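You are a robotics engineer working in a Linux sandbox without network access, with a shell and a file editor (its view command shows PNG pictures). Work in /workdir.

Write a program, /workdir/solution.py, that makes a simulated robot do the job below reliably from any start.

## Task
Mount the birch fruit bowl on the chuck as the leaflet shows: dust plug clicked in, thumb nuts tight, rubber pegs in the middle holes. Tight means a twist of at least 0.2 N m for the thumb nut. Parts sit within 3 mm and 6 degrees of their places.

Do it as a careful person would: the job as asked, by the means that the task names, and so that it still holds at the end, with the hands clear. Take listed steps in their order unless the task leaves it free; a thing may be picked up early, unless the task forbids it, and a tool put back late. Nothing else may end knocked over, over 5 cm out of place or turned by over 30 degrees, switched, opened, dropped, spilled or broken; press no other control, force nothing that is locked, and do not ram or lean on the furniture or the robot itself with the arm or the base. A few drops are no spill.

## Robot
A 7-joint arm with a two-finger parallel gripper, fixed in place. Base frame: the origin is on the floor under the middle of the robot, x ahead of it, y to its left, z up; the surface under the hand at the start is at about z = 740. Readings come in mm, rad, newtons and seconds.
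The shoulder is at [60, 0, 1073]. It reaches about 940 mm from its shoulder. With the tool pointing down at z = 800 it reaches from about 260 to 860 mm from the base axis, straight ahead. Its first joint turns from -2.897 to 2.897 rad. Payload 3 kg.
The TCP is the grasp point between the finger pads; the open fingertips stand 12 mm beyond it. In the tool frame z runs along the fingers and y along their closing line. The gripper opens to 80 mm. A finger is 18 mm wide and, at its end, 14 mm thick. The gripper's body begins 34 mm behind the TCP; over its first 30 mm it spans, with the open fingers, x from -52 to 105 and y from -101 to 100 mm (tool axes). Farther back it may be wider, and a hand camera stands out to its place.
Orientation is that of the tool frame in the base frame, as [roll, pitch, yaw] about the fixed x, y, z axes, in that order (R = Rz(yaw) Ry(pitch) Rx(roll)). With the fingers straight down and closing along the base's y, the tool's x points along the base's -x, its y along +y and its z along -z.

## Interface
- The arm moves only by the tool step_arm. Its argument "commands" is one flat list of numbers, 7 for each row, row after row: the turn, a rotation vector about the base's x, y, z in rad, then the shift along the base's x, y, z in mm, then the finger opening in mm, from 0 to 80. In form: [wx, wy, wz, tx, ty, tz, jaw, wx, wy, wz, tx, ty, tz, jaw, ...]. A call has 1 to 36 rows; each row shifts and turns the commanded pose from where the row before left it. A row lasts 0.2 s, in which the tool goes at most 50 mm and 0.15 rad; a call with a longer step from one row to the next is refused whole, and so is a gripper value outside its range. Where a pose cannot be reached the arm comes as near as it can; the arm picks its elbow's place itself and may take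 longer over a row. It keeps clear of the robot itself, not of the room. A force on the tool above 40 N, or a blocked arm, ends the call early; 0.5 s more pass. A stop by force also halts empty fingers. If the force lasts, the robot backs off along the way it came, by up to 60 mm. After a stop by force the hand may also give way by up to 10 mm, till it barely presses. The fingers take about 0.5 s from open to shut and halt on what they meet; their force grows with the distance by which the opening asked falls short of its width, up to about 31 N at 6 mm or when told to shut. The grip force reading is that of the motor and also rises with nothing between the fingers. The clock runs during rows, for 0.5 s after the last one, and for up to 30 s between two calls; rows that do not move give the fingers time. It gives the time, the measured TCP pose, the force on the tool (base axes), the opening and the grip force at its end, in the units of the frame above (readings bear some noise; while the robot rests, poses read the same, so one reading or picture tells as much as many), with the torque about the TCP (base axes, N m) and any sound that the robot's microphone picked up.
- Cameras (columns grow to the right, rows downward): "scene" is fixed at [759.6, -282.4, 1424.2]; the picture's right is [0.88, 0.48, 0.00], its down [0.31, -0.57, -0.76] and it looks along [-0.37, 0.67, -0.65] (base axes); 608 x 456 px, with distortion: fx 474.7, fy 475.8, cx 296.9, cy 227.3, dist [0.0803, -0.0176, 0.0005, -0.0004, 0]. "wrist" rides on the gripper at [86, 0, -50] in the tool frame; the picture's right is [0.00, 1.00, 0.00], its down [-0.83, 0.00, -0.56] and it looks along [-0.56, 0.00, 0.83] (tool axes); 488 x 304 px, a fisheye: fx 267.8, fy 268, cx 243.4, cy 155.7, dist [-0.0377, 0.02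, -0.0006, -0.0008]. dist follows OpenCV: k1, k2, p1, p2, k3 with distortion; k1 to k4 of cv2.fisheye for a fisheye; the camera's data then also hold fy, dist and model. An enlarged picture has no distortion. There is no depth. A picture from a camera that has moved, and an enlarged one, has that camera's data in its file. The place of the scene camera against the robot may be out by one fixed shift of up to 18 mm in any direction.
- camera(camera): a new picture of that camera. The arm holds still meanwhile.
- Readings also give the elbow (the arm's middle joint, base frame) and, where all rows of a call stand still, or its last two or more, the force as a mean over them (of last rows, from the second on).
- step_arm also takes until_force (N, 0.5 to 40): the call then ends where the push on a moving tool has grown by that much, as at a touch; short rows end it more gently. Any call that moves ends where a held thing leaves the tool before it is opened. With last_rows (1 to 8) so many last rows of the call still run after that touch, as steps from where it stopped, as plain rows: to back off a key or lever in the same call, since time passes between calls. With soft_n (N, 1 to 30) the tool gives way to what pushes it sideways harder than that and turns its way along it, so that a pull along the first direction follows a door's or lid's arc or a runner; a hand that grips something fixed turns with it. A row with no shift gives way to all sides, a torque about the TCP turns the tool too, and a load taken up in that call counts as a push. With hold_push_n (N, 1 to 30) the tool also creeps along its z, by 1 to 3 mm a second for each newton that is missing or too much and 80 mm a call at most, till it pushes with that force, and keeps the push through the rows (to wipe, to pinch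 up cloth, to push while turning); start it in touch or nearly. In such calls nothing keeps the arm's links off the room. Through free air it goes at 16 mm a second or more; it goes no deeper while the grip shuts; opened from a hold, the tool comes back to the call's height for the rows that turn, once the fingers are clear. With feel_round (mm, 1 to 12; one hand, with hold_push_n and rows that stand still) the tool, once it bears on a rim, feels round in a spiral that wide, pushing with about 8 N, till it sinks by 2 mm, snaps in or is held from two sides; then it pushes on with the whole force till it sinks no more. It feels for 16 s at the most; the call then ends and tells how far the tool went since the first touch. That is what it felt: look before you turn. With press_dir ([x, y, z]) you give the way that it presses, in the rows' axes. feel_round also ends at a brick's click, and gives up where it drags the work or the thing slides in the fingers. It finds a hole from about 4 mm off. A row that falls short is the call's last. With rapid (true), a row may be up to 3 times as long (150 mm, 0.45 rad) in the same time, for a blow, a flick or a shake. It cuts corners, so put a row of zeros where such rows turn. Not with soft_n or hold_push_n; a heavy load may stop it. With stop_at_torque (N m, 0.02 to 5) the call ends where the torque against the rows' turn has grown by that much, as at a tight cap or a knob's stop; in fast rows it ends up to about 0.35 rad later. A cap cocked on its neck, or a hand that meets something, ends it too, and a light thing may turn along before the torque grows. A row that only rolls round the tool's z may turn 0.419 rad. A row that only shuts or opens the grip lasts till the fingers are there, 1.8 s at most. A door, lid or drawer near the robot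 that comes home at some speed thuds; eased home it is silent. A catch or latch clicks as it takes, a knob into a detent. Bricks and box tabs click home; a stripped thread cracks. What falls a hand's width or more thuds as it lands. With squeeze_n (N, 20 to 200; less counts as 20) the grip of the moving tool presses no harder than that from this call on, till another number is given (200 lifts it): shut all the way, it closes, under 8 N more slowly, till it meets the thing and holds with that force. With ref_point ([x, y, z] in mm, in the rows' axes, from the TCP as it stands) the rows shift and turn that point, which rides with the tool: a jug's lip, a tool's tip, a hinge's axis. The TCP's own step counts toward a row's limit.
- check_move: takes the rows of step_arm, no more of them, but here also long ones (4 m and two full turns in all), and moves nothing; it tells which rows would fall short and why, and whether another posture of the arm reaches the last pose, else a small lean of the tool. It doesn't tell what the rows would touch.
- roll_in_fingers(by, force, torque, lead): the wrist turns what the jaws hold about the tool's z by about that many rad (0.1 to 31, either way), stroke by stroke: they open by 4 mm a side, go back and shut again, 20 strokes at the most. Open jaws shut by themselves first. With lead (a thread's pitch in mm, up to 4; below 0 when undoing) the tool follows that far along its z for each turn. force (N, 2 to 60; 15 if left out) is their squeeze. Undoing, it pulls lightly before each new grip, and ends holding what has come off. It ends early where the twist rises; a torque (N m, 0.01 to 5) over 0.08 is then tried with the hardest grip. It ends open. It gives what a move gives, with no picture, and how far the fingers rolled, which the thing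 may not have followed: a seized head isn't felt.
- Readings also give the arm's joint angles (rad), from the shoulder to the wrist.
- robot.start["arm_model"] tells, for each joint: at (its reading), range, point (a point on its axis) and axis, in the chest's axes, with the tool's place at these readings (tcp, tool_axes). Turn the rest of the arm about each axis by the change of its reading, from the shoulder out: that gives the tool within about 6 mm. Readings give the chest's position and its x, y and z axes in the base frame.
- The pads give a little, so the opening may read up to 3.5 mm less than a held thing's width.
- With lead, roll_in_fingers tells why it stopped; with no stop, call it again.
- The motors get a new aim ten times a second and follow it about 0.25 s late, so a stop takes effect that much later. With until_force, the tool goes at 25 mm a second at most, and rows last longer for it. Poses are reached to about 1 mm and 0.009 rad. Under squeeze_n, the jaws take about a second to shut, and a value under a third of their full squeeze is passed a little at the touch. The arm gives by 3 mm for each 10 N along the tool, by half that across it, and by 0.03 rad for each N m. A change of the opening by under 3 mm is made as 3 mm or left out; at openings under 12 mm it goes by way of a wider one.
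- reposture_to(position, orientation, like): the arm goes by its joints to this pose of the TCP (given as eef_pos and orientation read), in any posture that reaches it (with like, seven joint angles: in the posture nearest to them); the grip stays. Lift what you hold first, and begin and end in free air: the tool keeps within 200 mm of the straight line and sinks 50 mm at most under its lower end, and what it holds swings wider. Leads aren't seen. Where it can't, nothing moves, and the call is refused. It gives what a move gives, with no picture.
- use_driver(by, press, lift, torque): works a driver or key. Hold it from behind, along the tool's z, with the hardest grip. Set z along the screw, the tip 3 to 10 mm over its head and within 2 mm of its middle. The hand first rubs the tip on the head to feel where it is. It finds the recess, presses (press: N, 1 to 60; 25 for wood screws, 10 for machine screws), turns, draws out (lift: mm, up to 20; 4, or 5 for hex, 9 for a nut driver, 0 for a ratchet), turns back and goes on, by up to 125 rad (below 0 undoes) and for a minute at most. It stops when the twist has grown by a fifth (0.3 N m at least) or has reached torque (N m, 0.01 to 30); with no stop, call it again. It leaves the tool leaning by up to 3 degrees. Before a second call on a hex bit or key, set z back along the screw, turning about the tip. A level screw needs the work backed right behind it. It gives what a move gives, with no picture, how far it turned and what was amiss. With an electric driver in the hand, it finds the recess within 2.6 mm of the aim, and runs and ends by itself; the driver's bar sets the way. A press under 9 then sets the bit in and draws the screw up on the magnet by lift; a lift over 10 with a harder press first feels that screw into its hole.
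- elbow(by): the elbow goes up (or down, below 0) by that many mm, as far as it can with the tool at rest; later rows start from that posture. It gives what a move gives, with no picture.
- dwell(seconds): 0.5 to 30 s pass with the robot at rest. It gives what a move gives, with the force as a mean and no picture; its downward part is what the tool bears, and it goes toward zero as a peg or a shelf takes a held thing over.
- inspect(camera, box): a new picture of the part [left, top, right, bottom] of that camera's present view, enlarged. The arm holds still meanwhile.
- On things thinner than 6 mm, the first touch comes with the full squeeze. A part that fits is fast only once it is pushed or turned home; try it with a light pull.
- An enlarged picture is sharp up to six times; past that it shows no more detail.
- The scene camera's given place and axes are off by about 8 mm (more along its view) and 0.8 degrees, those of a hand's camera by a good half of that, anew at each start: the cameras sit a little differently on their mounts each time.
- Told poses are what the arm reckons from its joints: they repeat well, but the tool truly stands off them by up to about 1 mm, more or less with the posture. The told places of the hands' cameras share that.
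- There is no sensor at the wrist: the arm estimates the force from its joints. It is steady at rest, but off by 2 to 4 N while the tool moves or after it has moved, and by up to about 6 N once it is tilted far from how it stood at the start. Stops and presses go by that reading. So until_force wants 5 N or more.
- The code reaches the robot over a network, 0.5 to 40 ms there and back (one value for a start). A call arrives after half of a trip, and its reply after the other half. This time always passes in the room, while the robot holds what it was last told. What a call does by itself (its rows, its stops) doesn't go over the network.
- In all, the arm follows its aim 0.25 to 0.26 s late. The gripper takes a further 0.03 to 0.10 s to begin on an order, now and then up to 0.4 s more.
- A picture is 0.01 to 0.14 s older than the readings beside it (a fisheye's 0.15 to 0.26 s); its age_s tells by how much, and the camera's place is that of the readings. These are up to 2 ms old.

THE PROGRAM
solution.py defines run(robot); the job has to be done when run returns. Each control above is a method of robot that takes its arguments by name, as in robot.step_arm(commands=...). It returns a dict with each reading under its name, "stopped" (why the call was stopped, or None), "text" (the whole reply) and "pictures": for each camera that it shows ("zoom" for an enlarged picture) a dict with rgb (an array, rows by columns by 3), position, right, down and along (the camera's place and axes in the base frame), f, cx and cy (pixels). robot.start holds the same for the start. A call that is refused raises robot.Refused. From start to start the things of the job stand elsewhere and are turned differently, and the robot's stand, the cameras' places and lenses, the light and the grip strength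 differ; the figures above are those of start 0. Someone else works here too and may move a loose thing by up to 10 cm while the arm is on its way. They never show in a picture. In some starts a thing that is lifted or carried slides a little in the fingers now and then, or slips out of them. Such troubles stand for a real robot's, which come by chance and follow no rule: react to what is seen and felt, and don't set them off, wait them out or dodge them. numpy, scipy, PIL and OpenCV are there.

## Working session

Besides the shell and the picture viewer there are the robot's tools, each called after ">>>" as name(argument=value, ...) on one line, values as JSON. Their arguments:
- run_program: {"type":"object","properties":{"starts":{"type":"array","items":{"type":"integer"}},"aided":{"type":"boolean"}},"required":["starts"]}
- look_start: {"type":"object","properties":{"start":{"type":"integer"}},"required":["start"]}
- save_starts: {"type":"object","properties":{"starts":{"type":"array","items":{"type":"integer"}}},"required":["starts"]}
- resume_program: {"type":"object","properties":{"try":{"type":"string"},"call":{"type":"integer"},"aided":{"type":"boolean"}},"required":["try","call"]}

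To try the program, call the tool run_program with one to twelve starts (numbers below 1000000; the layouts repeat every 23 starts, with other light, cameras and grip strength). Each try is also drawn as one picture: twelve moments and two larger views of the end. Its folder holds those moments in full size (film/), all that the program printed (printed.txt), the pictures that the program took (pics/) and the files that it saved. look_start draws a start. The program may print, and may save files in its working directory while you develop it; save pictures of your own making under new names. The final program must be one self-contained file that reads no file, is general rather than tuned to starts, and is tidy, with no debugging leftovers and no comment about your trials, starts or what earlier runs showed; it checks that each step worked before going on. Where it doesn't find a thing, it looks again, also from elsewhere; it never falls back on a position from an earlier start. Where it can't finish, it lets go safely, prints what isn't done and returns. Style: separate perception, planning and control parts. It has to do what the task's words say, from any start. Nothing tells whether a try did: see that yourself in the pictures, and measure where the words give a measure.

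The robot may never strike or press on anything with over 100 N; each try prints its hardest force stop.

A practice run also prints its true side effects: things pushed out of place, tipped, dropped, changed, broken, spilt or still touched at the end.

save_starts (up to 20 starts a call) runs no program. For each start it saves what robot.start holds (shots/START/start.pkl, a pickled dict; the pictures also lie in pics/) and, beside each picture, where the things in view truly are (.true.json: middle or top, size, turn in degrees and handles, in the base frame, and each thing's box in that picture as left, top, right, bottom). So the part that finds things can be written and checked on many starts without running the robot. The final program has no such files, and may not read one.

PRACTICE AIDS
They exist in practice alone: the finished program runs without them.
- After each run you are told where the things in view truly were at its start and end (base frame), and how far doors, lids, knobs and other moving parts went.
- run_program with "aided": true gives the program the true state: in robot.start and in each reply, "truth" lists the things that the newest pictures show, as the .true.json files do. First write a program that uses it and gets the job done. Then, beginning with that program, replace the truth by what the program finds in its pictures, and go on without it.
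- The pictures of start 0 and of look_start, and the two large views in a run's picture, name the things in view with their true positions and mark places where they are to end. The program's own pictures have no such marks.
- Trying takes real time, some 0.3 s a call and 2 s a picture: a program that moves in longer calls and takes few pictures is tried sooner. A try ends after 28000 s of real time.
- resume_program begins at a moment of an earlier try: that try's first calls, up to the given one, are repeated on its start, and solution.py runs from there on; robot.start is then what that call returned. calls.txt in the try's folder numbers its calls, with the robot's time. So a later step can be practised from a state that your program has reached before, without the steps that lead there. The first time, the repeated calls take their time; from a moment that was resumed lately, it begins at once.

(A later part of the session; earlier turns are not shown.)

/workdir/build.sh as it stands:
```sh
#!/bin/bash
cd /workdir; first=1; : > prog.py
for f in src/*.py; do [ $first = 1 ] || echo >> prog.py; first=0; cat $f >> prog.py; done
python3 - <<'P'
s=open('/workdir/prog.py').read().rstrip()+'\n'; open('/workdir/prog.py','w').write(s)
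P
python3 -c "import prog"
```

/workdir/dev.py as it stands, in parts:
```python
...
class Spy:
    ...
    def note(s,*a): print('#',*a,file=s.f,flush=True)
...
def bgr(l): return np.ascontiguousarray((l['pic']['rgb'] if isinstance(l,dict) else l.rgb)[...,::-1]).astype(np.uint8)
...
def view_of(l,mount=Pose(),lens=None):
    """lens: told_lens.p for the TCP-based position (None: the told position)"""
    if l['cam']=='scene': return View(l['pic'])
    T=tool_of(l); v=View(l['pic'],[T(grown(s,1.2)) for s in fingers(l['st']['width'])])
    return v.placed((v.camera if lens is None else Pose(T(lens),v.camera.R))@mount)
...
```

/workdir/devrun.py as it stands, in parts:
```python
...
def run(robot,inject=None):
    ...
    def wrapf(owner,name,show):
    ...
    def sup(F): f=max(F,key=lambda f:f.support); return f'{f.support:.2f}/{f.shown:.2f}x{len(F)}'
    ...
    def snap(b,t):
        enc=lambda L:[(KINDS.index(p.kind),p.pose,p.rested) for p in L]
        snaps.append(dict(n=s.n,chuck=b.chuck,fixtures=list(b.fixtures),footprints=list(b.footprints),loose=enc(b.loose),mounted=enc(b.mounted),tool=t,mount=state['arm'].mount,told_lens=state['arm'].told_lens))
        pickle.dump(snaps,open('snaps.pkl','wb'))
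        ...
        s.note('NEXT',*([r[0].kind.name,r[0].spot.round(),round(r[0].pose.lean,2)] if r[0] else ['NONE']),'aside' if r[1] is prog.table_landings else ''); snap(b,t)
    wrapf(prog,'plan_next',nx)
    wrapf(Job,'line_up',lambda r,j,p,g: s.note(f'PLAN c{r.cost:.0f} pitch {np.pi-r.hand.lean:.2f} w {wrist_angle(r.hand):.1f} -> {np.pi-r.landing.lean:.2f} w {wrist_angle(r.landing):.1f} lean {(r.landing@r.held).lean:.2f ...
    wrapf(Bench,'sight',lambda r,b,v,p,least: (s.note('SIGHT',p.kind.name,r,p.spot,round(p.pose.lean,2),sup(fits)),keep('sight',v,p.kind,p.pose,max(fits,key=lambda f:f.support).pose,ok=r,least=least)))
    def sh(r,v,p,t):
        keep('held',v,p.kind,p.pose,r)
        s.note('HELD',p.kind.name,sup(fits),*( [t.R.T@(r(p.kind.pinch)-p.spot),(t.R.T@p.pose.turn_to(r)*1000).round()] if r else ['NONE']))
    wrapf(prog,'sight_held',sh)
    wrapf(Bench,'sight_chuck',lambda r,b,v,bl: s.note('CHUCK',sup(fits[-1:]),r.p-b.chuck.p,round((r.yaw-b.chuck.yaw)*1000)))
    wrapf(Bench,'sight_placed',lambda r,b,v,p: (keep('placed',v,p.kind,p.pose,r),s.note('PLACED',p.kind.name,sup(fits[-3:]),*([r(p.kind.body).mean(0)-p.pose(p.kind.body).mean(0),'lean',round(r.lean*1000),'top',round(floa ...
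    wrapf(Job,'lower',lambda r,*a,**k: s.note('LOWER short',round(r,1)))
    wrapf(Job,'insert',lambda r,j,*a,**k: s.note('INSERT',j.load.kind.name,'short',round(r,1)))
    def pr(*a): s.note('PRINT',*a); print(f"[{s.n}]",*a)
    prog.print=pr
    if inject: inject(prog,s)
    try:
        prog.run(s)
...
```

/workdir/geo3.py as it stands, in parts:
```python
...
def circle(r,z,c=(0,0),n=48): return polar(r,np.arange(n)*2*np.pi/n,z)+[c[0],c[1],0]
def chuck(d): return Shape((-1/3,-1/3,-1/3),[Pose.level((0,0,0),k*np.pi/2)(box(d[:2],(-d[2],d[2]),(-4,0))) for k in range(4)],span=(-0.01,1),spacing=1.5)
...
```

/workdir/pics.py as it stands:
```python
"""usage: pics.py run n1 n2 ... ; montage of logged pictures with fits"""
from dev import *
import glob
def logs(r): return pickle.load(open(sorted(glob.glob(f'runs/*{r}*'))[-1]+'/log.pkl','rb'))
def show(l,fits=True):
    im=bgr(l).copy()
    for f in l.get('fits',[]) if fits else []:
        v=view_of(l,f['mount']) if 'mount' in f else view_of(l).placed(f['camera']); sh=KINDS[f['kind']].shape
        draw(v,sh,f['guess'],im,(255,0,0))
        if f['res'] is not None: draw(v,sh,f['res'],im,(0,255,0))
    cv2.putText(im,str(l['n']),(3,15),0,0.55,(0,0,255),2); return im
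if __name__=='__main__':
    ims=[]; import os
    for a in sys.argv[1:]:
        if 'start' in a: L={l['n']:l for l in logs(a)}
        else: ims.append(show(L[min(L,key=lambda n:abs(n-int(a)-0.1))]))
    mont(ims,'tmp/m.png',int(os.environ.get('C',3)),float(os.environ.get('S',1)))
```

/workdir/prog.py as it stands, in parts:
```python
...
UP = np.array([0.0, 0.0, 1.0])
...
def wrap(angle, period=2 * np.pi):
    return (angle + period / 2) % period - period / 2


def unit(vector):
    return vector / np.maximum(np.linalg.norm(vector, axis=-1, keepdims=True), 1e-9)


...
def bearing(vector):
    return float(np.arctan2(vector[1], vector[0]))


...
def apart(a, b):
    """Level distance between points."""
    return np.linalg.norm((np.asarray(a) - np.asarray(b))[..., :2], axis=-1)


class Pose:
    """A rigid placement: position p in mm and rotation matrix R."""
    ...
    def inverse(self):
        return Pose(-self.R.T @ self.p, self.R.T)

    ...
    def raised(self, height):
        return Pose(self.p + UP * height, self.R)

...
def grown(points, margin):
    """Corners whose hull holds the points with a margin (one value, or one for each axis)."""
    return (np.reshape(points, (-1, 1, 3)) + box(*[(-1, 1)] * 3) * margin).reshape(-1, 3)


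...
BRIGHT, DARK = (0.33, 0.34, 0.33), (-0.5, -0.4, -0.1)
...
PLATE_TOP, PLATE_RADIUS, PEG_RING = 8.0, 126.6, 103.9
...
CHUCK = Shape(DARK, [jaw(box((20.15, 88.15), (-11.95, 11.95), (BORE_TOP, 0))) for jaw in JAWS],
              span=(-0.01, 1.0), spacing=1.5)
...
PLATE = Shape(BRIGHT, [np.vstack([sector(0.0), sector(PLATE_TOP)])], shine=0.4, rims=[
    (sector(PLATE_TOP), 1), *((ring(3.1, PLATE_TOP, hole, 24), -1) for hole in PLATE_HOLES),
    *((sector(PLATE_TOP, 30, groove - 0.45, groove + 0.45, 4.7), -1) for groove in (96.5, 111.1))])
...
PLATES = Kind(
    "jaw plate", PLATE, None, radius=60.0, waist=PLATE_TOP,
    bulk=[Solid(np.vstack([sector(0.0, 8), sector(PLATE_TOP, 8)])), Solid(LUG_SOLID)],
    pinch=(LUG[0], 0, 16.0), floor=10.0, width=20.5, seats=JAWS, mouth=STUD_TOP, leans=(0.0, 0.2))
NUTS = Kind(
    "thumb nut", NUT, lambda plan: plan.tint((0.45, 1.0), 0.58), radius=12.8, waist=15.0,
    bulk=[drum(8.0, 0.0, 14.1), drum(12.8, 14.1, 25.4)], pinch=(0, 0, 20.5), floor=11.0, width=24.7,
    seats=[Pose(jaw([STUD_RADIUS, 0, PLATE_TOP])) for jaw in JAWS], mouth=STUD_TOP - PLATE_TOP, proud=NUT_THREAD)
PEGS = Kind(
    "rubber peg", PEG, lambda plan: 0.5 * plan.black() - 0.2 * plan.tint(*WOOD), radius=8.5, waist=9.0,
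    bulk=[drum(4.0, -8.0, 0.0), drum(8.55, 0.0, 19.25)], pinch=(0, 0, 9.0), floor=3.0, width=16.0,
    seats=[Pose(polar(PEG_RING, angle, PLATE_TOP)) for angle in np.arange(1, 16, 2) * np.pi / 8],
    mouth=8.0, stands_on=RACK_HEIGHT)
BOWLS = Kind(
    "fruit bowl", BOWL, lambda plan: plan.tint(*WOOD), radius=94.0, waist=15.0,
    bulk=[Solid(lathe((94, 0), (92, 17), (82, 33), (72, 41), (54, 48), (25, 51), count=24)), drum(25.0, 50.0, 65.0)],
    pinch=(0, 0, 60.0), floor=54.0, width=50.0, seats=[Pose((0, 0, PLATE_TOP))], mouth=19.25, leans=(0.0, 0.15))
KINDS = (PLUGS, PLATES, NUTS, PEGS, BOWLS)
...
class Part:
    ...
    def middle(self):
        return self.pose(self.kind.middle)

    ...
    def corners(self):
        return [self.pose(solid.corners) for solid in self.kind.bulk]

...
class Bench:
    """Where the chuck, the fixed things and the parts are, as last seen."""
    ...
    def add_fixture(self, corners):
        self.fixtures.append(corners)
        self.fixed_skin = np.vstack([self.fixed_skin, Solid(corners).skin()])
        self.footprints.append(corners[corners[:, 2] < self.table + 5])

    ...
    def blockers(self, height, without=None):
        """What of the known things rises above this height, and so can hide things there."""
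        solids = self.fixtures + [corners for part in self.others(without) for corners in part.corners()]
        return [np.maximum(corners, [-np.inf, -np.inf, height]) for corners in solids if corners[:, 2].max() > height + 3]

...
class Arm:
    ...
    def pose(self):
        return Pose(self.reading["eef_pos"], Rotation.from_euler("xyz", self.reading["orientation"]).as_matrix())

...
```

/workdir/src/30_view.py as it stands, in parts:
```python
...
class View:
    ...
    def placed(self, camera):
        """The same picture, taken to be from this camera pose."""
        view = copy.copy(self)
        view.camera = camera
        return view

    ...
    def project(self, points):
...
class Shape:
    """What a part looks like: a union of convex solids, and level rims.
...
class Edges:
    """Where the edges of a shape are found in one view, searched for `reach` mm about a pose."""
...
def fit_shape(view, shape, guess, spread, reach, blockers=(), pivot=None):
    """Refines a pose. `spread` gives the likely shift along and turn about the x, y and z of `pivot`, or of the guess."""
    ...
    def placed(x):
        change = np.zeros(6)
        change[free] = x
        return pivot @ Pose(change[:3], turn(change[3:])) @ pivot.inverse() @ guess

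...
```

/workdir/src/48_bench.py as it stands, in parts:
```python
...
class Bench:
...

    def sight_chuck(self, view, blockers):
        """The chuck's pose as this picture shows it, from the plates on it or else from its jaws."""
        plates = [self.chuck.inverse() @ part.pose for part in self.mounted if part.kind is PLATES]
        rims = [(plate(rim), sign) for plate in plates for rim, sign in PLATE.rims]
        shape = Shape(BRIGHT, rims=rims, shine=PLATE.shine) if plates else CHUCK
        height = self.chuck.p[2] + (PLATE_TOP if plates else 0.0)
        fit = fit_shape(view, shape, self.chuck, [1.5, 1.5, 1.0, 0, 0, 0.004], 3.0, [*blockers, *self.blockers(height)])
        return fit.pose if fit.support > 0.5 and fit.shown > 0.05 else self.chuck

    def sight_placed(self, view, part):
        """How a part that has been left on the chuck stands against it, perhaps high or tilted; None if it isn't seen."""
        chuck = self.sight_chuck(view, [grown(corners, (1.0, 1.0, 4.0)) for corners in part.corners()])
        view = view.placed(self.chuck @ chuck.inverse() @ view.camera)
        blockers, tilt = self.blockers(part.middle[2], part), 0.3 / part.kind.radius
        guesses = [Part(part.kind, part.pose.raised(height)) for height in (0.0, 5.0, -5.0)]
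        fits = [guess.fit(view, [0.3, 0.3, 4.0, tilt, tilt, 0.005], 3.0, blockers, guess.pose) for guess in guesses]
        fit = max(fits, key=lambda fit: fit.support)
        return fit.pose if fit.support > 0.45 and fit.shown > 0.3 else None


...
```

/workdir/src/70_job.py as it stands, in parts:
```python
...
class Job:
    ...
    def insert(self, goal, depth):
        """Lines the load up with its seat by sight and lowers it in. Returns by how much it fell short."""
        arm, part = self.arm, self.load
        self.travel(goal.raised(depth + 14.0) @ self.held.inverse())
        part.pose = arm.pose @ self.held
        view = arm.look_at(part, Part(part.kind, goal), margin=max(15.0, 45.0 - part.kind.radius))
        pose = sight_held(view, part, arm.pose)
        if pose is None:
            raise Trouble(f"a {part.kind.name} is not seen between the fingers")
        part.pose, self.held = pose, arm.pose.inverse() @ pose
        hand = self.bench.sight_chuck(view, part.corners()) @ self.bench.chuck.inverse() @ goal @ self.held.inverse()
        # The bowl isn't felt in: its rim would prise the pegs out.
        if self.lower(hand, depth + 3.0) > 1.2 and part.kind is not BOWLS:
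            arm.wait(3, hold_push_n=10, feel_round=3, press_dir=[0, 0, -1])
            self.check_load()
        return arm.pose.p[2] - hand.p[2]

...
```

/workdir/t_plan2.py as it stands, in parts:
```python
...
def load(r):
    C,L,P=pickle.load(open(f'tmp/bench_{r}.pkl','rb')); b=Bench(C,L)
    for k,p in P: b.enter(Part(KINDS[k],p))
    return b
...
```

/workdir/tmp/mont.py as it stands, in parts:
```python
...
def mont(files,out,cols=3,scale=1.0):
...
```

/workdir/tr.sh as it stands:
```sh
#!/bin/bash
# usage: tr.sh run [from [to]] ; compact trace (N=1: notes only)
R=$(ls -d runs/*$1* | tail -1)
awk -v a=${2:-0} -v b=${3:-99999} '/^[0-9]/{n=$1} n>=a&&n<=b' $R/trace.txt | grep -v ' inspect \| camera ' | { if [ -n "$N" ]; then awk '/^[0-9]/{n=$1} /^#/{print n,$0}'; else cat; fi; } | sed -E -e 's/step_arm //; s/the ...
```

>>> run_program(starts=[69,79], aided=true)

```text
start 69: the program ran to its end; ended at 1029 s after 551 calls; force stops 0; side effects: none; picture: runs/031_start69/film.png
truly, at the start (base frame, mm): jaw plate middle [215.0, 478.0, 750.0], turned 142.0 degrees; jaw plate middle [372.0, 646.0, 750.0], turned 118.0 degrees; jaw plate middle [245.0, 802.0, 750.0], turned -105.0 degrees; jaw plate middle [80.0, 637.0, 750.0], turned -83.0 degrees; rubber peg middle [643.0, 127.0, 761.0], turned -45.0 degrees; rubber peg middle [676.0, 95.0, 761.0], turned -45.0 degrees; rubber peg middle [679.0, 163.0, 761.0], turned -45.0 degrees; rubber peg middle [711.0, 130.0, 761.0], turned -45.0 degrees; rubber peg middle [714.0, 198.0, 761.0], turned -45.0 degrees; rubber peg middle [747.0, 165.0, 761.0], turned -45.0 degrees; rubber peg middle [750.0, 233.0, 761.0], turned -45.0 degrees; rubber peg middle [782.0, 201.0, 761.0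], turned -45.0 degrees; birch fruit bowl middle [607.0, 319.0, 772.0], turned -24.0 degrees; dust plug middle [306.0, 394.0, 753.0], turned -93.0 degrees; thumb nut middle [368.0, 302.0, 752.0], turned -28.0 degrees; thumb nut middle [405.0, 209.0, 752.0], turned -158.0 degrees
truly, at the end (base frame, mm): jaw plate middle [495.0, 453.0, 832.0], turned 0.0 degrees; jaw plate middle [424.0, 523.0, 832.0], turned 90.0 degrees; jaw plate middle [424.0, 382.0, 832.0], turned -90.0 degrees; jaw plate middle [353.0, 453.0, 832.0], turned 180.0 degrees; rubber peg middle [385.0, 356.0, 836.0], turned -1.0 degrees; rubber peg middle [328.0, 413.0, 836.0], turned 23.0 degrees; rubber peg middle [464.0, 357.0, 836.0], turned -88.0 degrees; rubber peg middle [329.0, 492.0, 836.0], turned -45.0 degrees; rubber peg middle [520.0, 413.0, 836.0], turned -45.0 degrees; rubber peg middle [385.0, 548.0, 836.0], turned 45.0 degrees; rubber peg middle [520.0, 492.0, 836.0], turned 0.0 degrees; rubber peg middle [464.0, 548.0, 836.0], turned 22.0 degrees; birch fruit bowl middle [424.0, 452.0, 862.0], turned -69.0 degrees; chuck leaflet middle [609.0, 740.0, 873.0], turned -43.0 degrees
[504] Trouble: a rubber peg has been knocked askew.
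[548] The bowl is mounted.

start 79: the program ran to its end; ended at 1038 s after 564 calls; force stops 0; side effects: none; picture: runs/031_start79/film.png
truly, at the start (base frame, mm): jaw plate middle [385.0, 49.0, 750.0], turned 83.0 degrees; jaw plate middle [598.0, 72.0, 750.0], turned 81.0 degrees; jaw plate middle [704.0, 335.0, 750.0], turned -59.0 degrees; jaw plate middle [384.0, 235.0, 750.0], turned -7.0 degrees; rubber peg middle [445.0, -465.0, 761.0], turned -90.0 degrees; rubber peg middle [445.0, -511.0, 761.0], turned -90.0 degrees; rubber peg middle [495.0, -465.0, 761.0], turned -90.0 degrees; rubber peg middle [495.0, -511.0, 761.0], turned -90.0 degrees; rubber peg middle [545.0, -465.0, 761.0], turned -90.0 degrees; rubber peg middle [545.0, -511.0, 761.0], turned -90.0 degrees; rubber peg middle [595.0, -465.0, 761.0], turned -90.0 degrees; rubber peg middle [595.0, -511.0, 761.0], turned -90.0 degrees; birch fruit bowl middle [586.0, -305.0, 772.0], turned -83.0 degrees; dust plug middle [350.0, -201.0, 753.0], turned -174.0 degrees; thumb nut middle [419.0, -101.0, 752.0], turned -60.0 degrees; thumb nut middle [375.0, -258.0, 752.0], turned -103.0 degrees
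truly, at the end (base frame, mm): jaw plate middle [570.0, -30.0, 832.0], turned 45.0 degrees; jaw plate middle [570.0, -130.0, 832.0], turned -45.0 degrees; jaw plate middle [470.0, -30.0, 832.0], turned 135.0 degrees; jaw plate middle [470.0, -130.0, 832.0], turned -135.0 degrees; rubber peg middle [424.0, -41.0, 836.0], turned -68.0 degrees; rubber peg middle [480.0, 16.0, 836.0], turned 0.0 degrees; rubber peg middle [424.0, -119.0, 836.0], turned -68.0 degrees; rubber peg middle [480.0, -175.0, 836.0], turned -46.0 degrees; rubber peg middle [559.0, 15.0, 836.0], turned -23.0 degrees; rubber peg middle [559.0, -175.0, 836.0], turned -90.0 degrees; rubber peg middle [615.0, -40.0, 836.0], turned -23.0 degrees; rubber peg middle [615.0, -119.0, 836.0], turned -45.0 degrees; birch fruit bowl middle [521.0, -79.0, 862.0], turned -151.0 degrees; chuck leaflet middle [847.0, -120.0, 873.0], turned -94.0 degrees
[561] The bowl is mounted.
```

```bash
cd /workdir
N=1 ./tr.sh 031_start69 0 70 | cut -c1-130| grep -v "SIGHT.*True"; echo; N=1 ./tr.sh 031_start69 460 600 | grep -v TRUTH | cut -c1-120 | awk '/CHUCK/{c=$4" "$5$6$7$8; next} {print $0, c; c=""}' | sed 's/rubber peg//; s/ # / /'; grep TRUTH runs/031_start*/trace.txt | grep -v " 0$" | head
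```

```text
36 # SIGHT jaw plate False [700.91 138.41 755.23] 0.0 0.14/0.63x14
36 # SIGHT jaw plate False [631.91 117.41 755.23] 0.0 0.07/1.00x14
36 # SIGHT jaw plate False [727.91 27.41 755.23] 0.0 0.08/1.00x14
36 # SIGHT jaw plate False [351.31 343.81 845.23] 0.0 0.08/1.00x14
36 # SIGHT jaw plate False [474.31 517.81 845.23] 0.0 0.07/0.86x14
36 # SIGHT jaw plate False [501.31 370.81 845.23] 0.0 0.07/1.00x14
36 # SIGHT jaw plate False [510.31 301.81 845.23] 0.0 0.11/1.00x14
36 # SIGHT jaw plate False [462.31 340.81 845.23] 0.0 0.07/1.00x14
36 # SIGHT jaw plate False [306.31 352.81 845.23] 0.0 0.05/0.99x14
36 # SIGHT rubber peg False [792.91 28.91 763.23] 0.0 0.38/1.00x15
36 # SIGHT rubber peg False [710.41 -53.59 763.23] 0.0 0.29/1.00x15
36 # SIGHT rubber peg False [752.41 -14.59 763.23] 0.0 0.38/1.00x15
36 # SIGHT rubber peg False [200.41 147.41 763.23] 0.0 0.52/0.53x15
36 # SIGHT rubber peg False [-116.09 438.41 763.23] 0.0 0.45/1.00x15
36 # SIGHT rubber peg False [ 81.91 765.41 763.23] 0.0 0.29/1.00x15
36 # SIGHT rubber peg False [-158.09 409.91 763.23] 0.0 0.40/1.00x15
36 # SIGHT rubber peg False [417.81 507.81 838.23] 0.0 0.46/0.49x15

461 PLACED  0.98/1.00x3 [0.18 0.18 1.89] lean 17 top 0.16 0.70/0.33x1 [-0.59-0.750.63]0
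461 NEXT  [677. 94. 763.] 0.0  
463 SIGHT  True [676.39 94.9 763.3 ] 0.0 1.00/1.00x1 
463 PLAN c1 pitch 0.00 w -0.2 -> 0.00 w 0.2 lean 0.00 out 0 to [328. 413. 844.] 
468 HELD  1.00/0.40x2 [ 0.31 0.01 -0.11] [-0. 0. -0.] 
471 LOWER short 7.9 0.74/0.47x1 [0.47-0.790.18]
472 INSERT  short 0.2 
474 PLACED  0.72/1.00x3 [-0.85 0.46 1.59] lean 32 top 1.16 0.72/0.41x1 [0.13-0.690.69]
474 NEXT  [644. 127. 763.] 0.0  
476 SIGHT  True [643.54 128.03 763.3 ] 0.0 1.00/1.00x1 
476 PLAN c0 pitch 0.00 w 0.3 -> 0.00 w 0.5 lean 0.00 out 0 to [384. 356. 844.] 
481 HELD  0.94/0.39x2 [ 0.22 -0.03 -0.2 ] [-0. 0. -0.] 
484 LOWER short 5.5 0.70/0.40x1 [0.15-0.570.5
485 INSERT  short -0.2 
487 PLACED  0.73/1.00x3 [ 0.9 -0.05 0.82] lean 25 top 1.05 0.67/0.46x1 [-0.5-0.430.66]-6
487 PLACED  1.00/0.24x3 NONE 0.73/0.06x1 [-0.81-0.661.31]-2
490 PLACED  1.00/1.00x3 [-0.07 -0.08 -1.37] lean 11 top 0.04 0.96/0.20x1 [0.50.55-0.01]
490 PLACED  1.00/1.00x3 [ 0.09 -0.69 -1.22] lean 5 top 0.72 0.97/0.19x1 [0.160.460.19]0
490 PLACED  1.00/1.00x3 [-0.36 -0.26 -0.73] lean 9 top 0.45 0.79/0.19x1 [-0.10.5-0.11]1
490 PLACED  1.00/1.00x3 [-0.06 -0.13 -0.25] lean 3 top 0.14 0.80/0.18x1 [0.270.19-0.03]
490 PLACED  0.99/1.00x3 [ 0.15 0.67 -0.21] lean 5 top 0.71 0.83/0.20x1 [-0.4-0.10.65]0
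490 PLACED  1.00/0.19x3 NONE 0.73/0.20x1 [0.120.290.22]-1
497 PLACED  0.99/1.00x3 [-0.08 -0.03 2.56] lean 43 top 0.35 0.66/0.31x1 [-0.93-0.581.13]-1
499 PLACED  1.00/1.00x3 [0.24 0.07 1.79] lean 35 top 0.38 0.66/0.36x1 [0.31-1.041.32]
499 PLACED  1.00/1.00x3 [0.07 0.54 0.29] lean 10 top 0.6 0.69/0.17x1 [-0.29-0.740.57]-6
499 PLACED  0.99/1.00x3 [ 0.75 1.07 -0.4 ] lean 21 top 1.43 0.79/0.22x1 [0.09-0.820.67]
503 PLACED  0.74/1.00x3 [ 0.19 -0.29 2. ] lean 26 top 0.46 0.67/0.32x1 [-0.79-0.60.87]-6
503 PRINT Trouble: a  has been knocked askew. 
503 NEXT  [385. 357. 838.] 0.02  
505 SIGHT  True [384.81 356.89 838.17] 0.02 1.00/1.00x1 
505 PLAN c0 pitch 0.00 w 0.5 -> 0.02 w 0.5 lean 0.00 out 0 to [384. 356. 844.] 
510 HELD  0.90/0.40x2 [ 0. -0.09 -0.69] [0. 0. 0.] 
513 LOWER short 0.9 0.70/0.40x1 [0.27-0.260.42]
513 INSERT  short 0.9 
515 PLACED  1.00/1.00x3 [ 1.12 -0.27 0.41] lean 11 top 1.21 0.66/0.44x1 [-0.42-0.530.65]-5
515 PLACED  1.00/0.39x3 [-0.1 0.05 -0.81] lean 1 top 0.12 0.70/0.07x1 [-0.56-0.51.21]-3
515 PLACED  0.00/0.00x3 NONE 0.82/0.15x1 [0.671.790.38]-8
519 PLACED  0.97/1.00x3 [ 0.1 -0.21 -1.6 ] lean 15 top 0.23 0.95/0.21x1 [0.10.59-0.2
519 PLACED  1.00/1.00x3 [-0.44 -0.28 -0.39] lean 10 top 0.53 0.81/0.20x1 [-0.360.34-0.13]1
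519 PLACED  0.96/1.00x3 [ 0.06 -0.21 -0.35] lean 2 top 0.23 0.73/0.20x1 [-0.030.13-0.19]-1
519 PLACED  0.98/0.76x3 [0.01 0.01 0.55] lean 1 top 0.01 0.78/0.17x1 [-0.40.56-0.36]2
519 PLACED  0.94/1.00x3 [ 1.1 0.13 -0.51] lean 10 top 1.17 0.76/0.24x1 [-0.92-0.621.32]1
519 PLACED  0.00/0.00x3 NONE 0.76/0.31x1 [-0.4-0.020.24]-3
526 PLACED  0.79/1.00x3 [-0.84 0.42 1.57] lean 31 top 1.1 0.77/0.27x1 [-0.05-0.81.3]
526 PLACED  1.00/1.00x3 [0.04 0.18 0.03] lean 3 top 0.2 0.68/0.36x1 [-0.24-0.460.6]
526 NEXT fruit bowl [607. 319. 799.] 0.0  
529 SIGHT fruit bowl True [607.02 318.16 799.67] 0.0 1.00/1.00x1 
529 PLAN c1 pitch 0.00 w 1.3 -> 0.00 w 0.2 lean 0.00 out 0 to [424. 452. 895.] 
534 HELD fruit bowl 0.82/0.87x2 [ 0.35 -0.04 0.36] [ 1. -0. -1.] 
537 LOWER short 0.8 0.81/0.17x1 [-0.11-0.74-0.57]3
537 INSERT fruit bowl short 0.8 
539 PLACED fruit bowl 0.96/0.94x3 [-0.23 -0.06 0.21] lean 0 top 0.24 0.79/0.30x1 [-0.-0.770.22]-1
539 PLACED  0.86/0.33x3 [ 0.15 -0.09 -0.28] lean 9 top 0.23 0.99/0.03x1 [0.0.0.]0
539 PLACED  1.00/0.40x3 [ 0.03 -0.11 -0.23] lean 7 top 0.16 0.95/0.05x1 [0.0.0.]0
539 PLACED  0.99/0.49x3 [ 0.03 0.01 -0.34] lean 1 top 0.04 0.97/0.06x1 [0.190.390.1]
539 PLACED  0.96/0.66x3 [ 0.09 0.34 -0.26] lean 4 top 0.35 0.73/0.09x1 [-0.83-0.261.2]
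539 PLACED  0.97/0.77x3 [0.35 0.18 0.5 ] lean 5 top 0.42 0.96/0.13x1 [-0.290.5-0.45]-2
539 PLACED  1.00/0.89x3 [0.18 0.72 1.46] lean 8 top 0.78 0.81/0.16x1 [0.36-0.98-0.83]
539 PLACED  0.99/1.00x3 [ 0.07 -0.11 0.36] lean 1 top 0.13 0.86/0.18x1 [-0.340.35-0.54]-2
539 PLACED  0.98/1.00x3 [-0.55 -0.03 0.99] lean 7 top 0.6 0.78/0.24x1 [0.26-0.99-0.82]
539 PRINT The bowl is mounted. 
```

```bash
cd /workdir; cat >> pics.py <<'E'
E
cat > snap.py <<'E'
from pics import *
def snaps(r): return pickle.load(open(sorted(glob.glob(f'runs/*{r}*'))[-1]+'/snaps.pkl','rb'))
def bench_at(S,n):
    s=[x for x in S if x['n']<=n][-1]; b=Bench(s['chuck'],None); b.fixtures,b.fixed_skin=[],np.zeros((0,3))
    for c in s['fixtures']: b.add_fixture(c)
    b.footprints=s['footprints']; dec=lambda L:[Part(KINDS[k],p,r) for k,p,r in L]
    b.loose,b.mounted=dec(s['loose']),dec(s['mounted']); return b,s
E
cat > t_ch.py <<'E'
from snap import *
r='031_start69'; L=logs(r); S=snaps(r); ims=[]
for l in L:
    if l['n'] in (474,487,497,484-3) and 'fits' in l and len(ims)<4:
        f=l['fits'][0]; v=view_of(l).placed(f['camera']); b,_=bench_at(S,l['n']-1); p=Part(KINDS[f['kind']],f['guess'])
        if l['n']==487 and f['res'] is None: continue
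        plates=[b.chuck.inverse()@x.pose for x in b.mounted if x.kind is PLATES]
        sh=Shape(BRIGHT,rims=[(pl(rim),sg) for pl in plates for rim,sg in PLATE.rims],shine=0.4)
        bl=p.corners()+b.blockers(b.chuck.p[2]+8)
        e=Edges(v,sh,b.chuck,3.0,bl); im=cv2.resize(bgr(l),None,fx=1.5,fy=1.5)
        for q in v.project(b.chuck(e.points)): cv2.circle(im,tuple((q*1.5+.25).round().astype(int).tolist()),1,(0,255,0),-1)
        for q in e.pixels: cv2.circle(im,tuple((q*1.5+.25).round().astype(int).tolist()),1,(0,0,255),-1)
        ims.append(im)
mont(ims,'tmp/m.png',2,1)
E
python3 t_ch.py
```

```text
Traceback (most recent call last):
  File "/workdir/t_ch.py", line 14, in <module>
    mont(ims,'tmp/m.png',2,1)
    ~~~~^^^^^^^^^^^^^^^^^^^^^
  File "/workdir/tmp/mont.py", line 5, in mont
    h=max(i.shape[0] for i in ims); w=max(i.shape[1] for i in ims)
ValueError: max() iterable argument is empty
```

View /workdir/tmp/m.png

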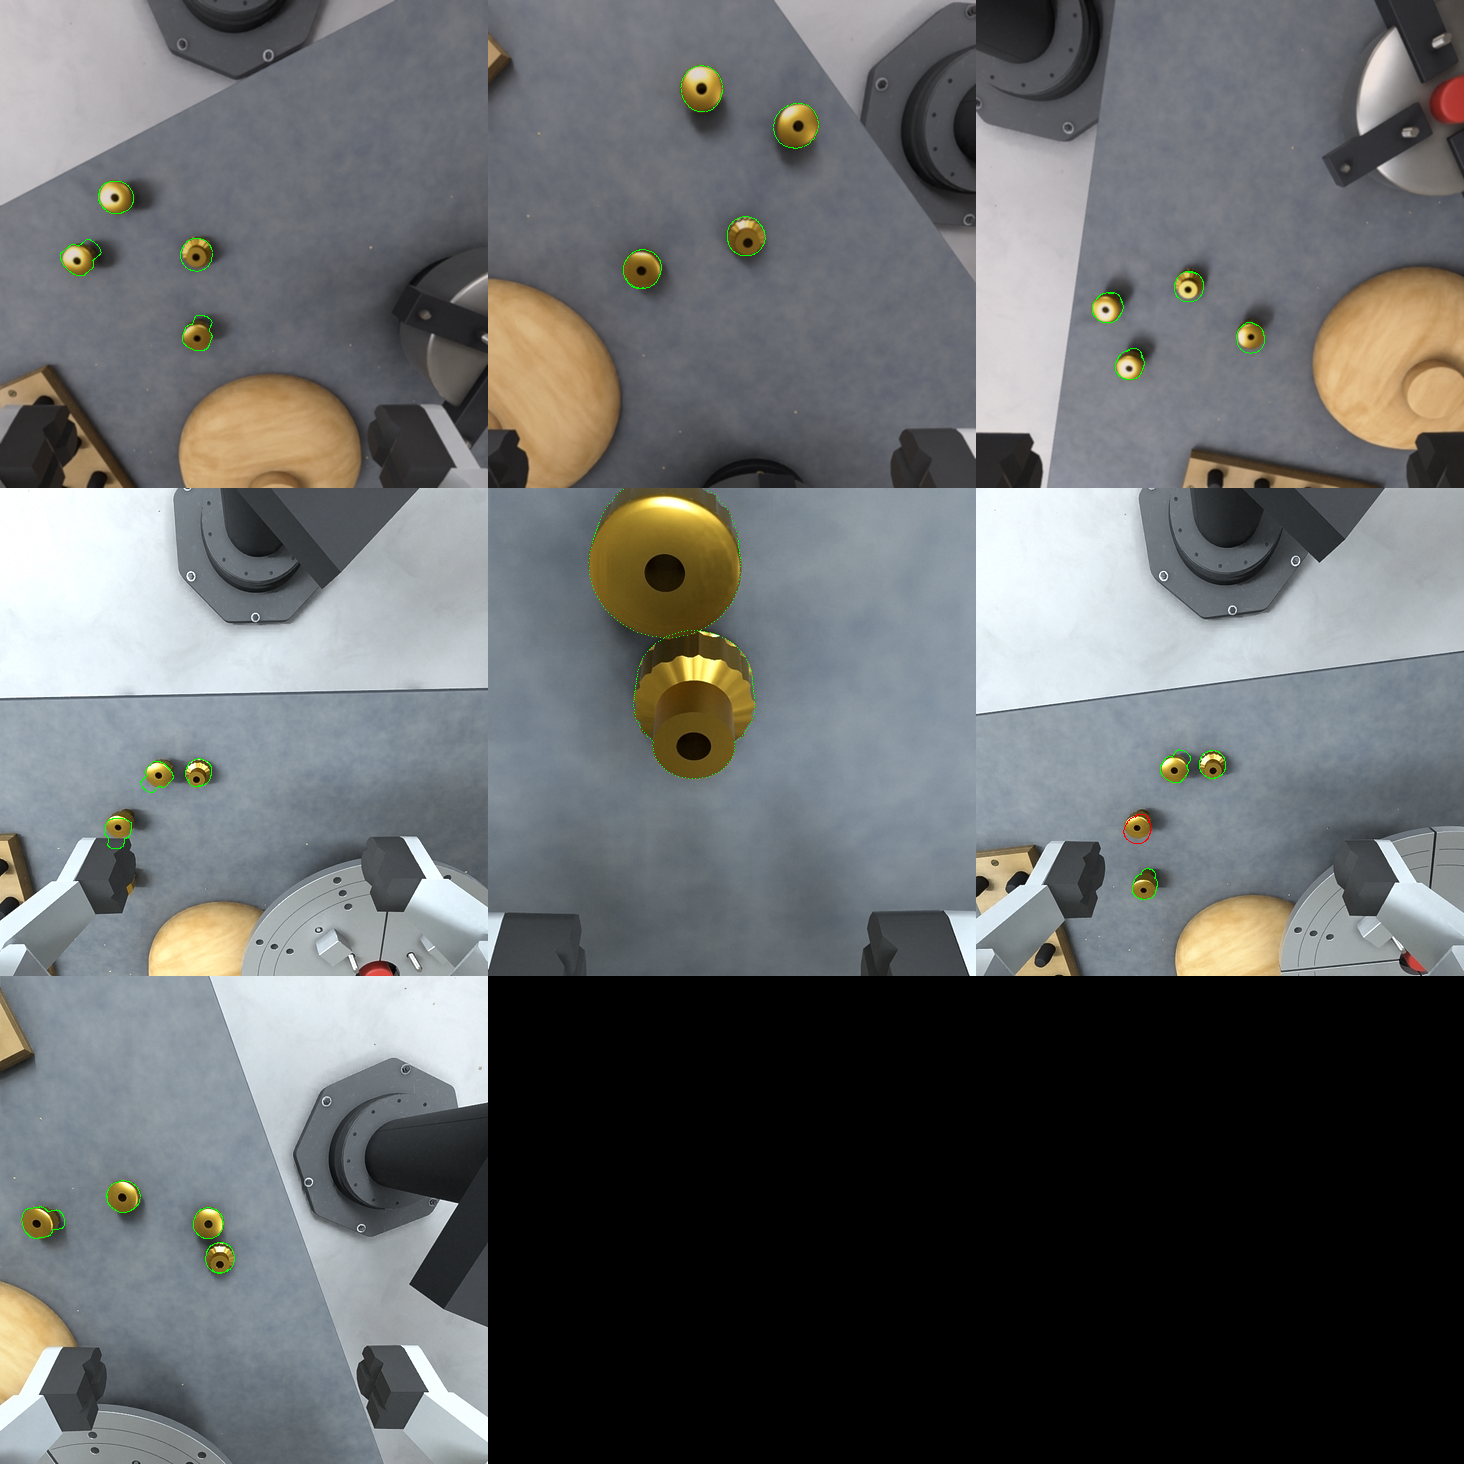

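```bash
cd /workdir; sed -i "s/(474,487,497,484-3)/(475,488,498,482)/" t_ch.py; python3 t_ch.py && python3 -c "
import cv2; im=cv2.imread('tmp/m.png'); cv2.imwrite('tmp/m.png',cv2.resize(im,None,fx=.8,fy=.8,interpolation=cv2.INTER_AREA)); print(im.shape)"
```

```text
(1464, 1464, 3)
```

View /workdir/tmp/m.png

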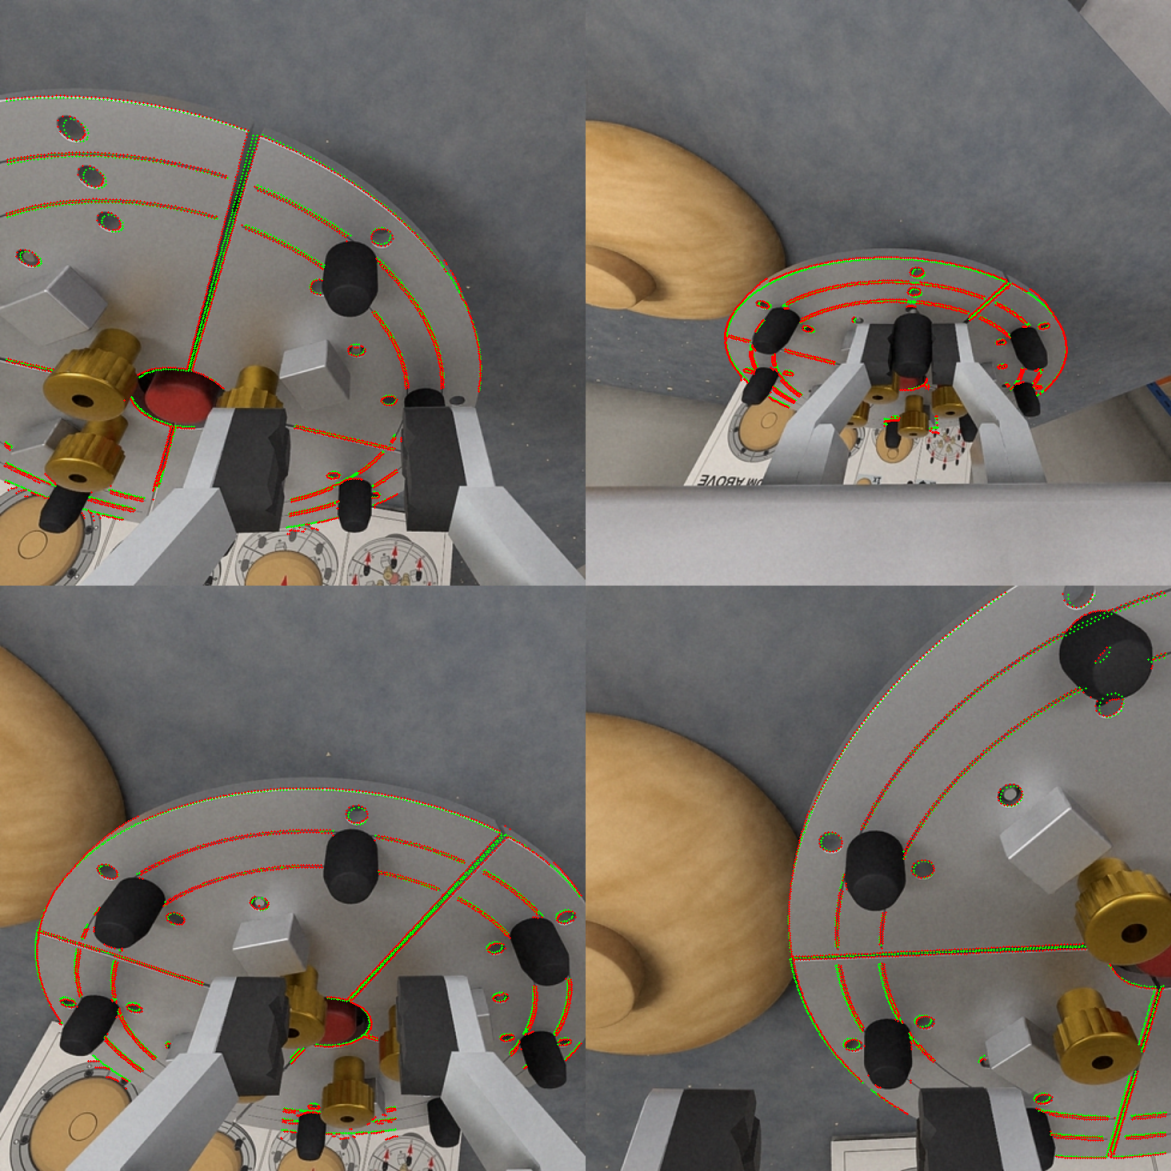

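```bash
cd /workdir; python3 - <<'E'
def sub(f,a,b):
    s=open(f).read(); assert a in s,(f,a); open(f,'w').write(s.replace(a,b,1))
f='src/48_bench.py'
s=open(f).read(); a=s.index('    def sight_chuck'); b=s.index('        blockers, tilt = self.blockers')
open(f,'w').write(s[:a]+'''    def sight_seat(self, view, part, blockers):
        """The move that takes a part's seat from where the map has it to where this picture shows it.

        It is judged from the plates on the chuck, or else from the jaws. The
        plates have some play, so for a nut or peg only its own plate counts.
        """
        plates = sorted((plate for plate in self.mounted if plate.kind is PLATES), key=lambda plate: apart(plate.spot, part.spot))
        rims = [((self.chuck.inverse() @ plate.pose)(rim), sign)
                for plate in plates[:1 if part.kind in (NUTS, PEGS) else 4] for rim, sign in PLATE.rims]
        shape = Shape(BRIGHT, rims=rims, shine=PLATE.shine) if plates else CHUCK
        blockers = [*blockers, *self.blockers(self.chuck.p[2] + (PLATE_TOP if plates else 0.0))]
        fit = fit_shape(view, shape, self.chuck, [1.5, 1.5, 1.0, 0, 0, 0.008], 3.0, blockers, Pose(part.spot))
        return fit.pose @ self.chuck.inverse() if fit.support > 0.5 and fit.shown > 0.08 else Pose()

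    def sight_placed(self, view, part):
        """How a part that has been left on the chuck stands against it, perhaps high or tilted; None if it isn't seen."""
        error = self.sight_seat(view, part, [grown(corners, (0.5, 0.5, 2.0)) for corners in part.corners()])
        view = view.placed(error.inverse() @ view.camera)
'''+s[b:])
sub('src/70_job.py','self.bench.sight_chuck(view, part.corners()) @ self.bench.chuck.inverse() @ goal @','self.bench.sight_seat(view, Part(part.kind, goal), part.corners()) @ goal @')
sub('devrun.py',"""wrapf(Bench,'sight_chuck',lambda r,b,v,bl: s.note('CHUCK',sup(fits[-1:]),r.p-b.chuck.p,round((r.yaw-b.chuck.yaw)*1000)))""","""wrapf(Bench,'sight_seat',lambda r,b,v,p,bl: s.note('CHUCK',sup(fits[-1:]),r(p.spot)-p.spot,round(r.yaw*1000)))""")
E
./build.sh
cat > t_pl.py <<'E'
"""placed stats offline"""
from snap import *
import multiprocessing as mp, prog
def one(r):
    L=logs(r); S=snaps(r); out=[]; F=[]; f0=prog.fit_shape
    prog.fit_shape=lambda *a,**k:(F.append(f0(*a,**k)),F[-1])[1]
    for l in L:
        for f in l.get('fits',[]):
            if f['what']=='placed':
                v=view_of(l).placed(f['camera']); b,_=bench_at(S,l['n']-1); k=KINDS[f['kind']]; p=Part(k,f['guess'])
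                b.loose=[x for x in b.loose if x.kind is not k]
                b.mounted=[x for x in b.mounted if x.kind is not k or apart(x.spot,p.spot)>10]
                if k is PEGS and len(b.mounted)==16 and l['n']>S[-1]['n'] : b.mounted.append(Part(BOWLS,b.chuck.raised(8))); b.loose=[]
                F.clear(); pose=b.sight_placed(v,p)
                if pose is None: continue
                o=pose(k.body).mean(0)-p.pose(k.body).mean(0); c=F[0]; e=(c.pose@b.chuck.inverse())(p.spot)-p.spot
                out.append((r[-2:],l['n'],f['kind'],c.support,c.shown,np.linalg.norm(e),max(x.support for x in F[1:]),np.linalg.norm(o),o[2],apart(pose(UP*19),p.pose.p),np.linalg.norm(v.camera.p-p.spot)))
    return out
if __name__=='__main__':
    R=sum(mp.Pool(2).map(one,sys.argv[1:]),[])
    print('kind n | csup cshown cerr sup off dz top dist')
    for k in range(5):
        A=np.array([x[3:] for x in R if x[2]==k]); print(k,len(A),'min',A.min(0),'\n     med',np.median(A,0),'\n     max',A.max(0))
    for x in R:
        if x[7]>1.3 or x[2]==3 and x[9]>0.8: print(*x[:3],np.array(x[3:]))
E
python3 t_pl.py 031_start69 031_start79
```

```text
kind n | csup cshown cerr sup off dz top dist
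0 5 min [  0.99   0.5    0.1    0.81   0.51  -3.26   0.49 131.72] 
     med [  1.     0.62   0.23   0.87   1.28  -0.97   0.67 143.82] 
     max [  1.     0.7    0.31   0.9    3.31   0.12   0.97 165.45]
1 8 min [  0.71   0.28   0.43   0.84   0.32  -0.7    0.21 133.44] 
     med [  0.9    0.55   0.63   0.91   0.88   0.14   0.51 140.07] 
     max [  1.     0.67   1.61   0.96   1.31   1.     1.35 148.75]
2 16 min [  0.89   0.38   0.23   0.76   0.3   -1.29   0.21 133.05] 
     med [  0.97   0.72   0.81   0.91   0.75  -0.31   0.39 140.15] 
     max [  0.99   0.95   1.63   0.96   1.46   1.25   0.99 148.64]
3 59 min [  0.84   0.09   0.22   0.84   0.12  -1.62   0.03 128.66] 
     med [  0.96   0.56   0.92   1.     0.83   0.25   0.3  169.62] 
     max [  1.     0.83   2.22   1.     2.42   2.4    1.19 310.01]
4 2 min [  0.8    0.33   0.81   0.96   0.32   0.17   0.27 132.68] 
     med [  0.83   0.35   0.82   0.98   0.89   0.68   0.55 138.62] 
     max [  0.85   0.36   0.83   0.99   1.46   1.2    0.84 144.56]
69 345 2 [  0.96   0.73   0.99   0.82   1.46   1.25   0.78 134.95]
69 412 3 [  0.95   0.64   0.61   0.99   1.32  -1.31   0.08 133.44]
69 462 3 [  0.93   0.67   0.59   0.99   2.24   2.22   0.23 133.87]
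69 488 3 [  0.9    0.7    0.72   1.     1.58   1.48   0.57 128.66]
69 491 3 [  0.96   0.57   0.66   1.     1.36  -1.35   0.08 169.42]
69 492 3 [  0.96   0.61   0.51   1.     1.4   -1.23   0.68 181.41]
69 498 3 [  0.85   0.63   0.35   0.99   2.42   2.4    0.33 170.33]
69 500 3 [  0.84   0.83   0.82   1.     2.01   1.95   0.53 170.19]
69 502 3 [  0.96   0.45   0.92   0.99   1.61   1.2    1.19 204.09]
69 504 3 [  0.95   0.74   1.09   1.     1.86   1.55   1.12 170.52]
69 520 3 [  0.96   0.58   0.44   0.97   1.62  -1.61   0.24 169.8 ]
69 546 3 [  0.96   0.43   1.64   1.     1.63   1.46   0.78 177.79]
79 132 0 [  1.     0.56   0.28   0.88   3.06  -3.03   0.49 143.82]
79 134 0 [  1.     0.62   0.31   0.9    3.31  -3.26   0.67 165.45]
79 182 1 [  1.     0.46   0.52   0.9    1.31   0.05   1.35 144.37]
79 274 2 [  0.95   0.38   1.43   0.93   1.34  -1.29   0.34 148.64]
79 504 3 [  0.98   0.55   0.97   1.     1.41  -1.41   0.14 144.55]
79 532 3 [  0.94   0.57   2.1    1.     0.97   0.53   0.87 169.62]
79 539 3 [  0.91   0.55   0.91   0.98   1.48  -1.46   0.33 169.36]
79 553 4 [  0.85   0.36   0.83   0.99   1.46   1.2    0.84 144.56]
79 559 3 [  0.94   0.47   0.85   0.98   1.64  -1.62   0.29 201.99]
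```

```bash
cd /workdir; cat > t_pl2.py <<'E'
from snap import *
import multiprocessing as mp, prog
def one(r):
    L=logs(r); S=snaps(r); out=[]
    for l in L:
        for f in l.get('fits',[]):
            if f['what']=='placed' and f['kind']==3 and f['res'] is not None:
                v=view_of(l).placed(f['camera']); b,_=bench_at(S,l['n']-1); k=PEGS; p=Part(k,f['guess'])
                b.loose=[x for x in b.loose if x.kind is not k]
                b.mounted=[x for x in b.mounted if x.kind is not k or apart(x.spot,p.spot)>10]
                if len(b.mounted)==16 and l['n']>S[-1]['n'] : continue
                e=b.sight_seat(v,p,[grown(c,(.5,.5,2)) for c in p.corners()]); v2=v.placed(e.inverse()@v.camera)
                fit=p.fit(v2,[2,2,0,0,0,0],3.0,b.blockers(p.middle[2],p)); o=fit.pose.p-p.pose.p
                rad=unit((p.spot-b.chuck.p)*[1,1,0]); tan=np.cross(UP,rad); ray=unit(p.middle-v.camera.p); h=ray/-ray[2]
                out.append((int(r[-2:]),l['n'],np.degrees(wrap(bearing(rad)-b.chuck.yaw))//45,o@rad,o@tan,h@rad,h@tan,fit.support))
    return out
if __name__=='__main__':
    A=np.array(sum(mp.Pool(2).map(one,sys.argv[1:]),[]))
    X=np.zeros((2*len(A),2)); X[:len(A),0]=1; X[:len(A),1]=A[:,5]; X[len(A):,1]=A[:,6]; y=np.r_[A[:,3],A[:,4]]
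    c=np.linalg.lstsq(X,y,rcond=None)[0]; print('radial, -dz',c,'res',(y-X@c)[:len(A)].std(),(y-X@c)[len(A):].std())
    for s in (69,79):
      for j in range(-4,4):
        B=A[(A[:,0]==s)&(A[:,2]==j)]; print(s,j,' | '.join(f'{x[3]:.1f},{x[4]:.1f} v{x[5]:.1f},{x[6]:.1f}' for x in B))
E
python3 t_pl2.py 031_start69 031_start79
```

```text
radial, -dz [-0.31  0.08] res 0.7024671526169683 0.6052738026167935
69 -4 -0.3,-0.3 v-0.6,-0.5 | 0.2,-1.1 v0.8,-1.4 | -0.3,-0.1 v-0.6,-0.4
69 -3 -1.4,-0.6 v-0.8,-0.1 | -1.4,-1.1 v-0.2,-1.0 | -1.4,-0.5 v-0.6,0.2 | -0.6,-0.4 v-0.8,-0.0 | -0.3,0.5 v-0.5,0.6
69 -2 -0.9,1.6 v-0.3,0.7 | -0.8,1.5 v-0.2,0.6 | -1.4,0.4 v-0.7,-0.0 | 0.1,0.1 v0.4,-0.1
69 -1 0.2,-0.2 v-0.3,0.8 | -0.2,-0.2 v0.9,-0.1 | 0.0,-0.2 v0.4,0.1
69 0 -1.0,-0.8 v0.7,0.5 | -1.1,-0.4 v0.8,-0.2 | -1.0,-0.7 v0.6,0.3
69 1 -1.1,0.1 v0.8,-0.0 | -1.0,0.2 v0.6,-0.2 | -2.1,0.0 v2.9,0.0
69 2 -0.5,0.4 v0.7,-0.4 | -0.5,0.4 v0.6,-0.0 | -0.5,0.5 v1.0,0.1
69 3 -0.1,-0.8 v0.3,-0.8 | 0.1,-0.2 v0.6,0.1 | 0.1,-0.6 v1.0,-0.1
79 -4 -0.0,0.3 v-0.3,0.7 | 0.6,-0.5 v0.6,-0.1
79 -3 0.7,0.3 v0.7,0.3 | 0.7,-0.0 v0.6,0.0
79 -2 0.6,-0.5 v0.7,0.3 | 0.5,-0.7 v0.7,0.1
79 -1 0.1,0.4 v0.8,-0.0 | 0.1,0.6 v0.8,0.1
79 0 0.3,-0.5 v0.4,-0.7 | 0.2,-0.4 v0.9,0.1
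79 1 -0.3,0.9 v0.3,-0.7 | 0.2,1.0 v-0.2,-0.6
79 2 0.5,0.4 v-0.7,-0.4 | 0.4,0.3 v-0.4,0.2
79 3 0.4,-0.4 v-0.7,0.4 | 0.4,-0.4 v0.1,1.0
```

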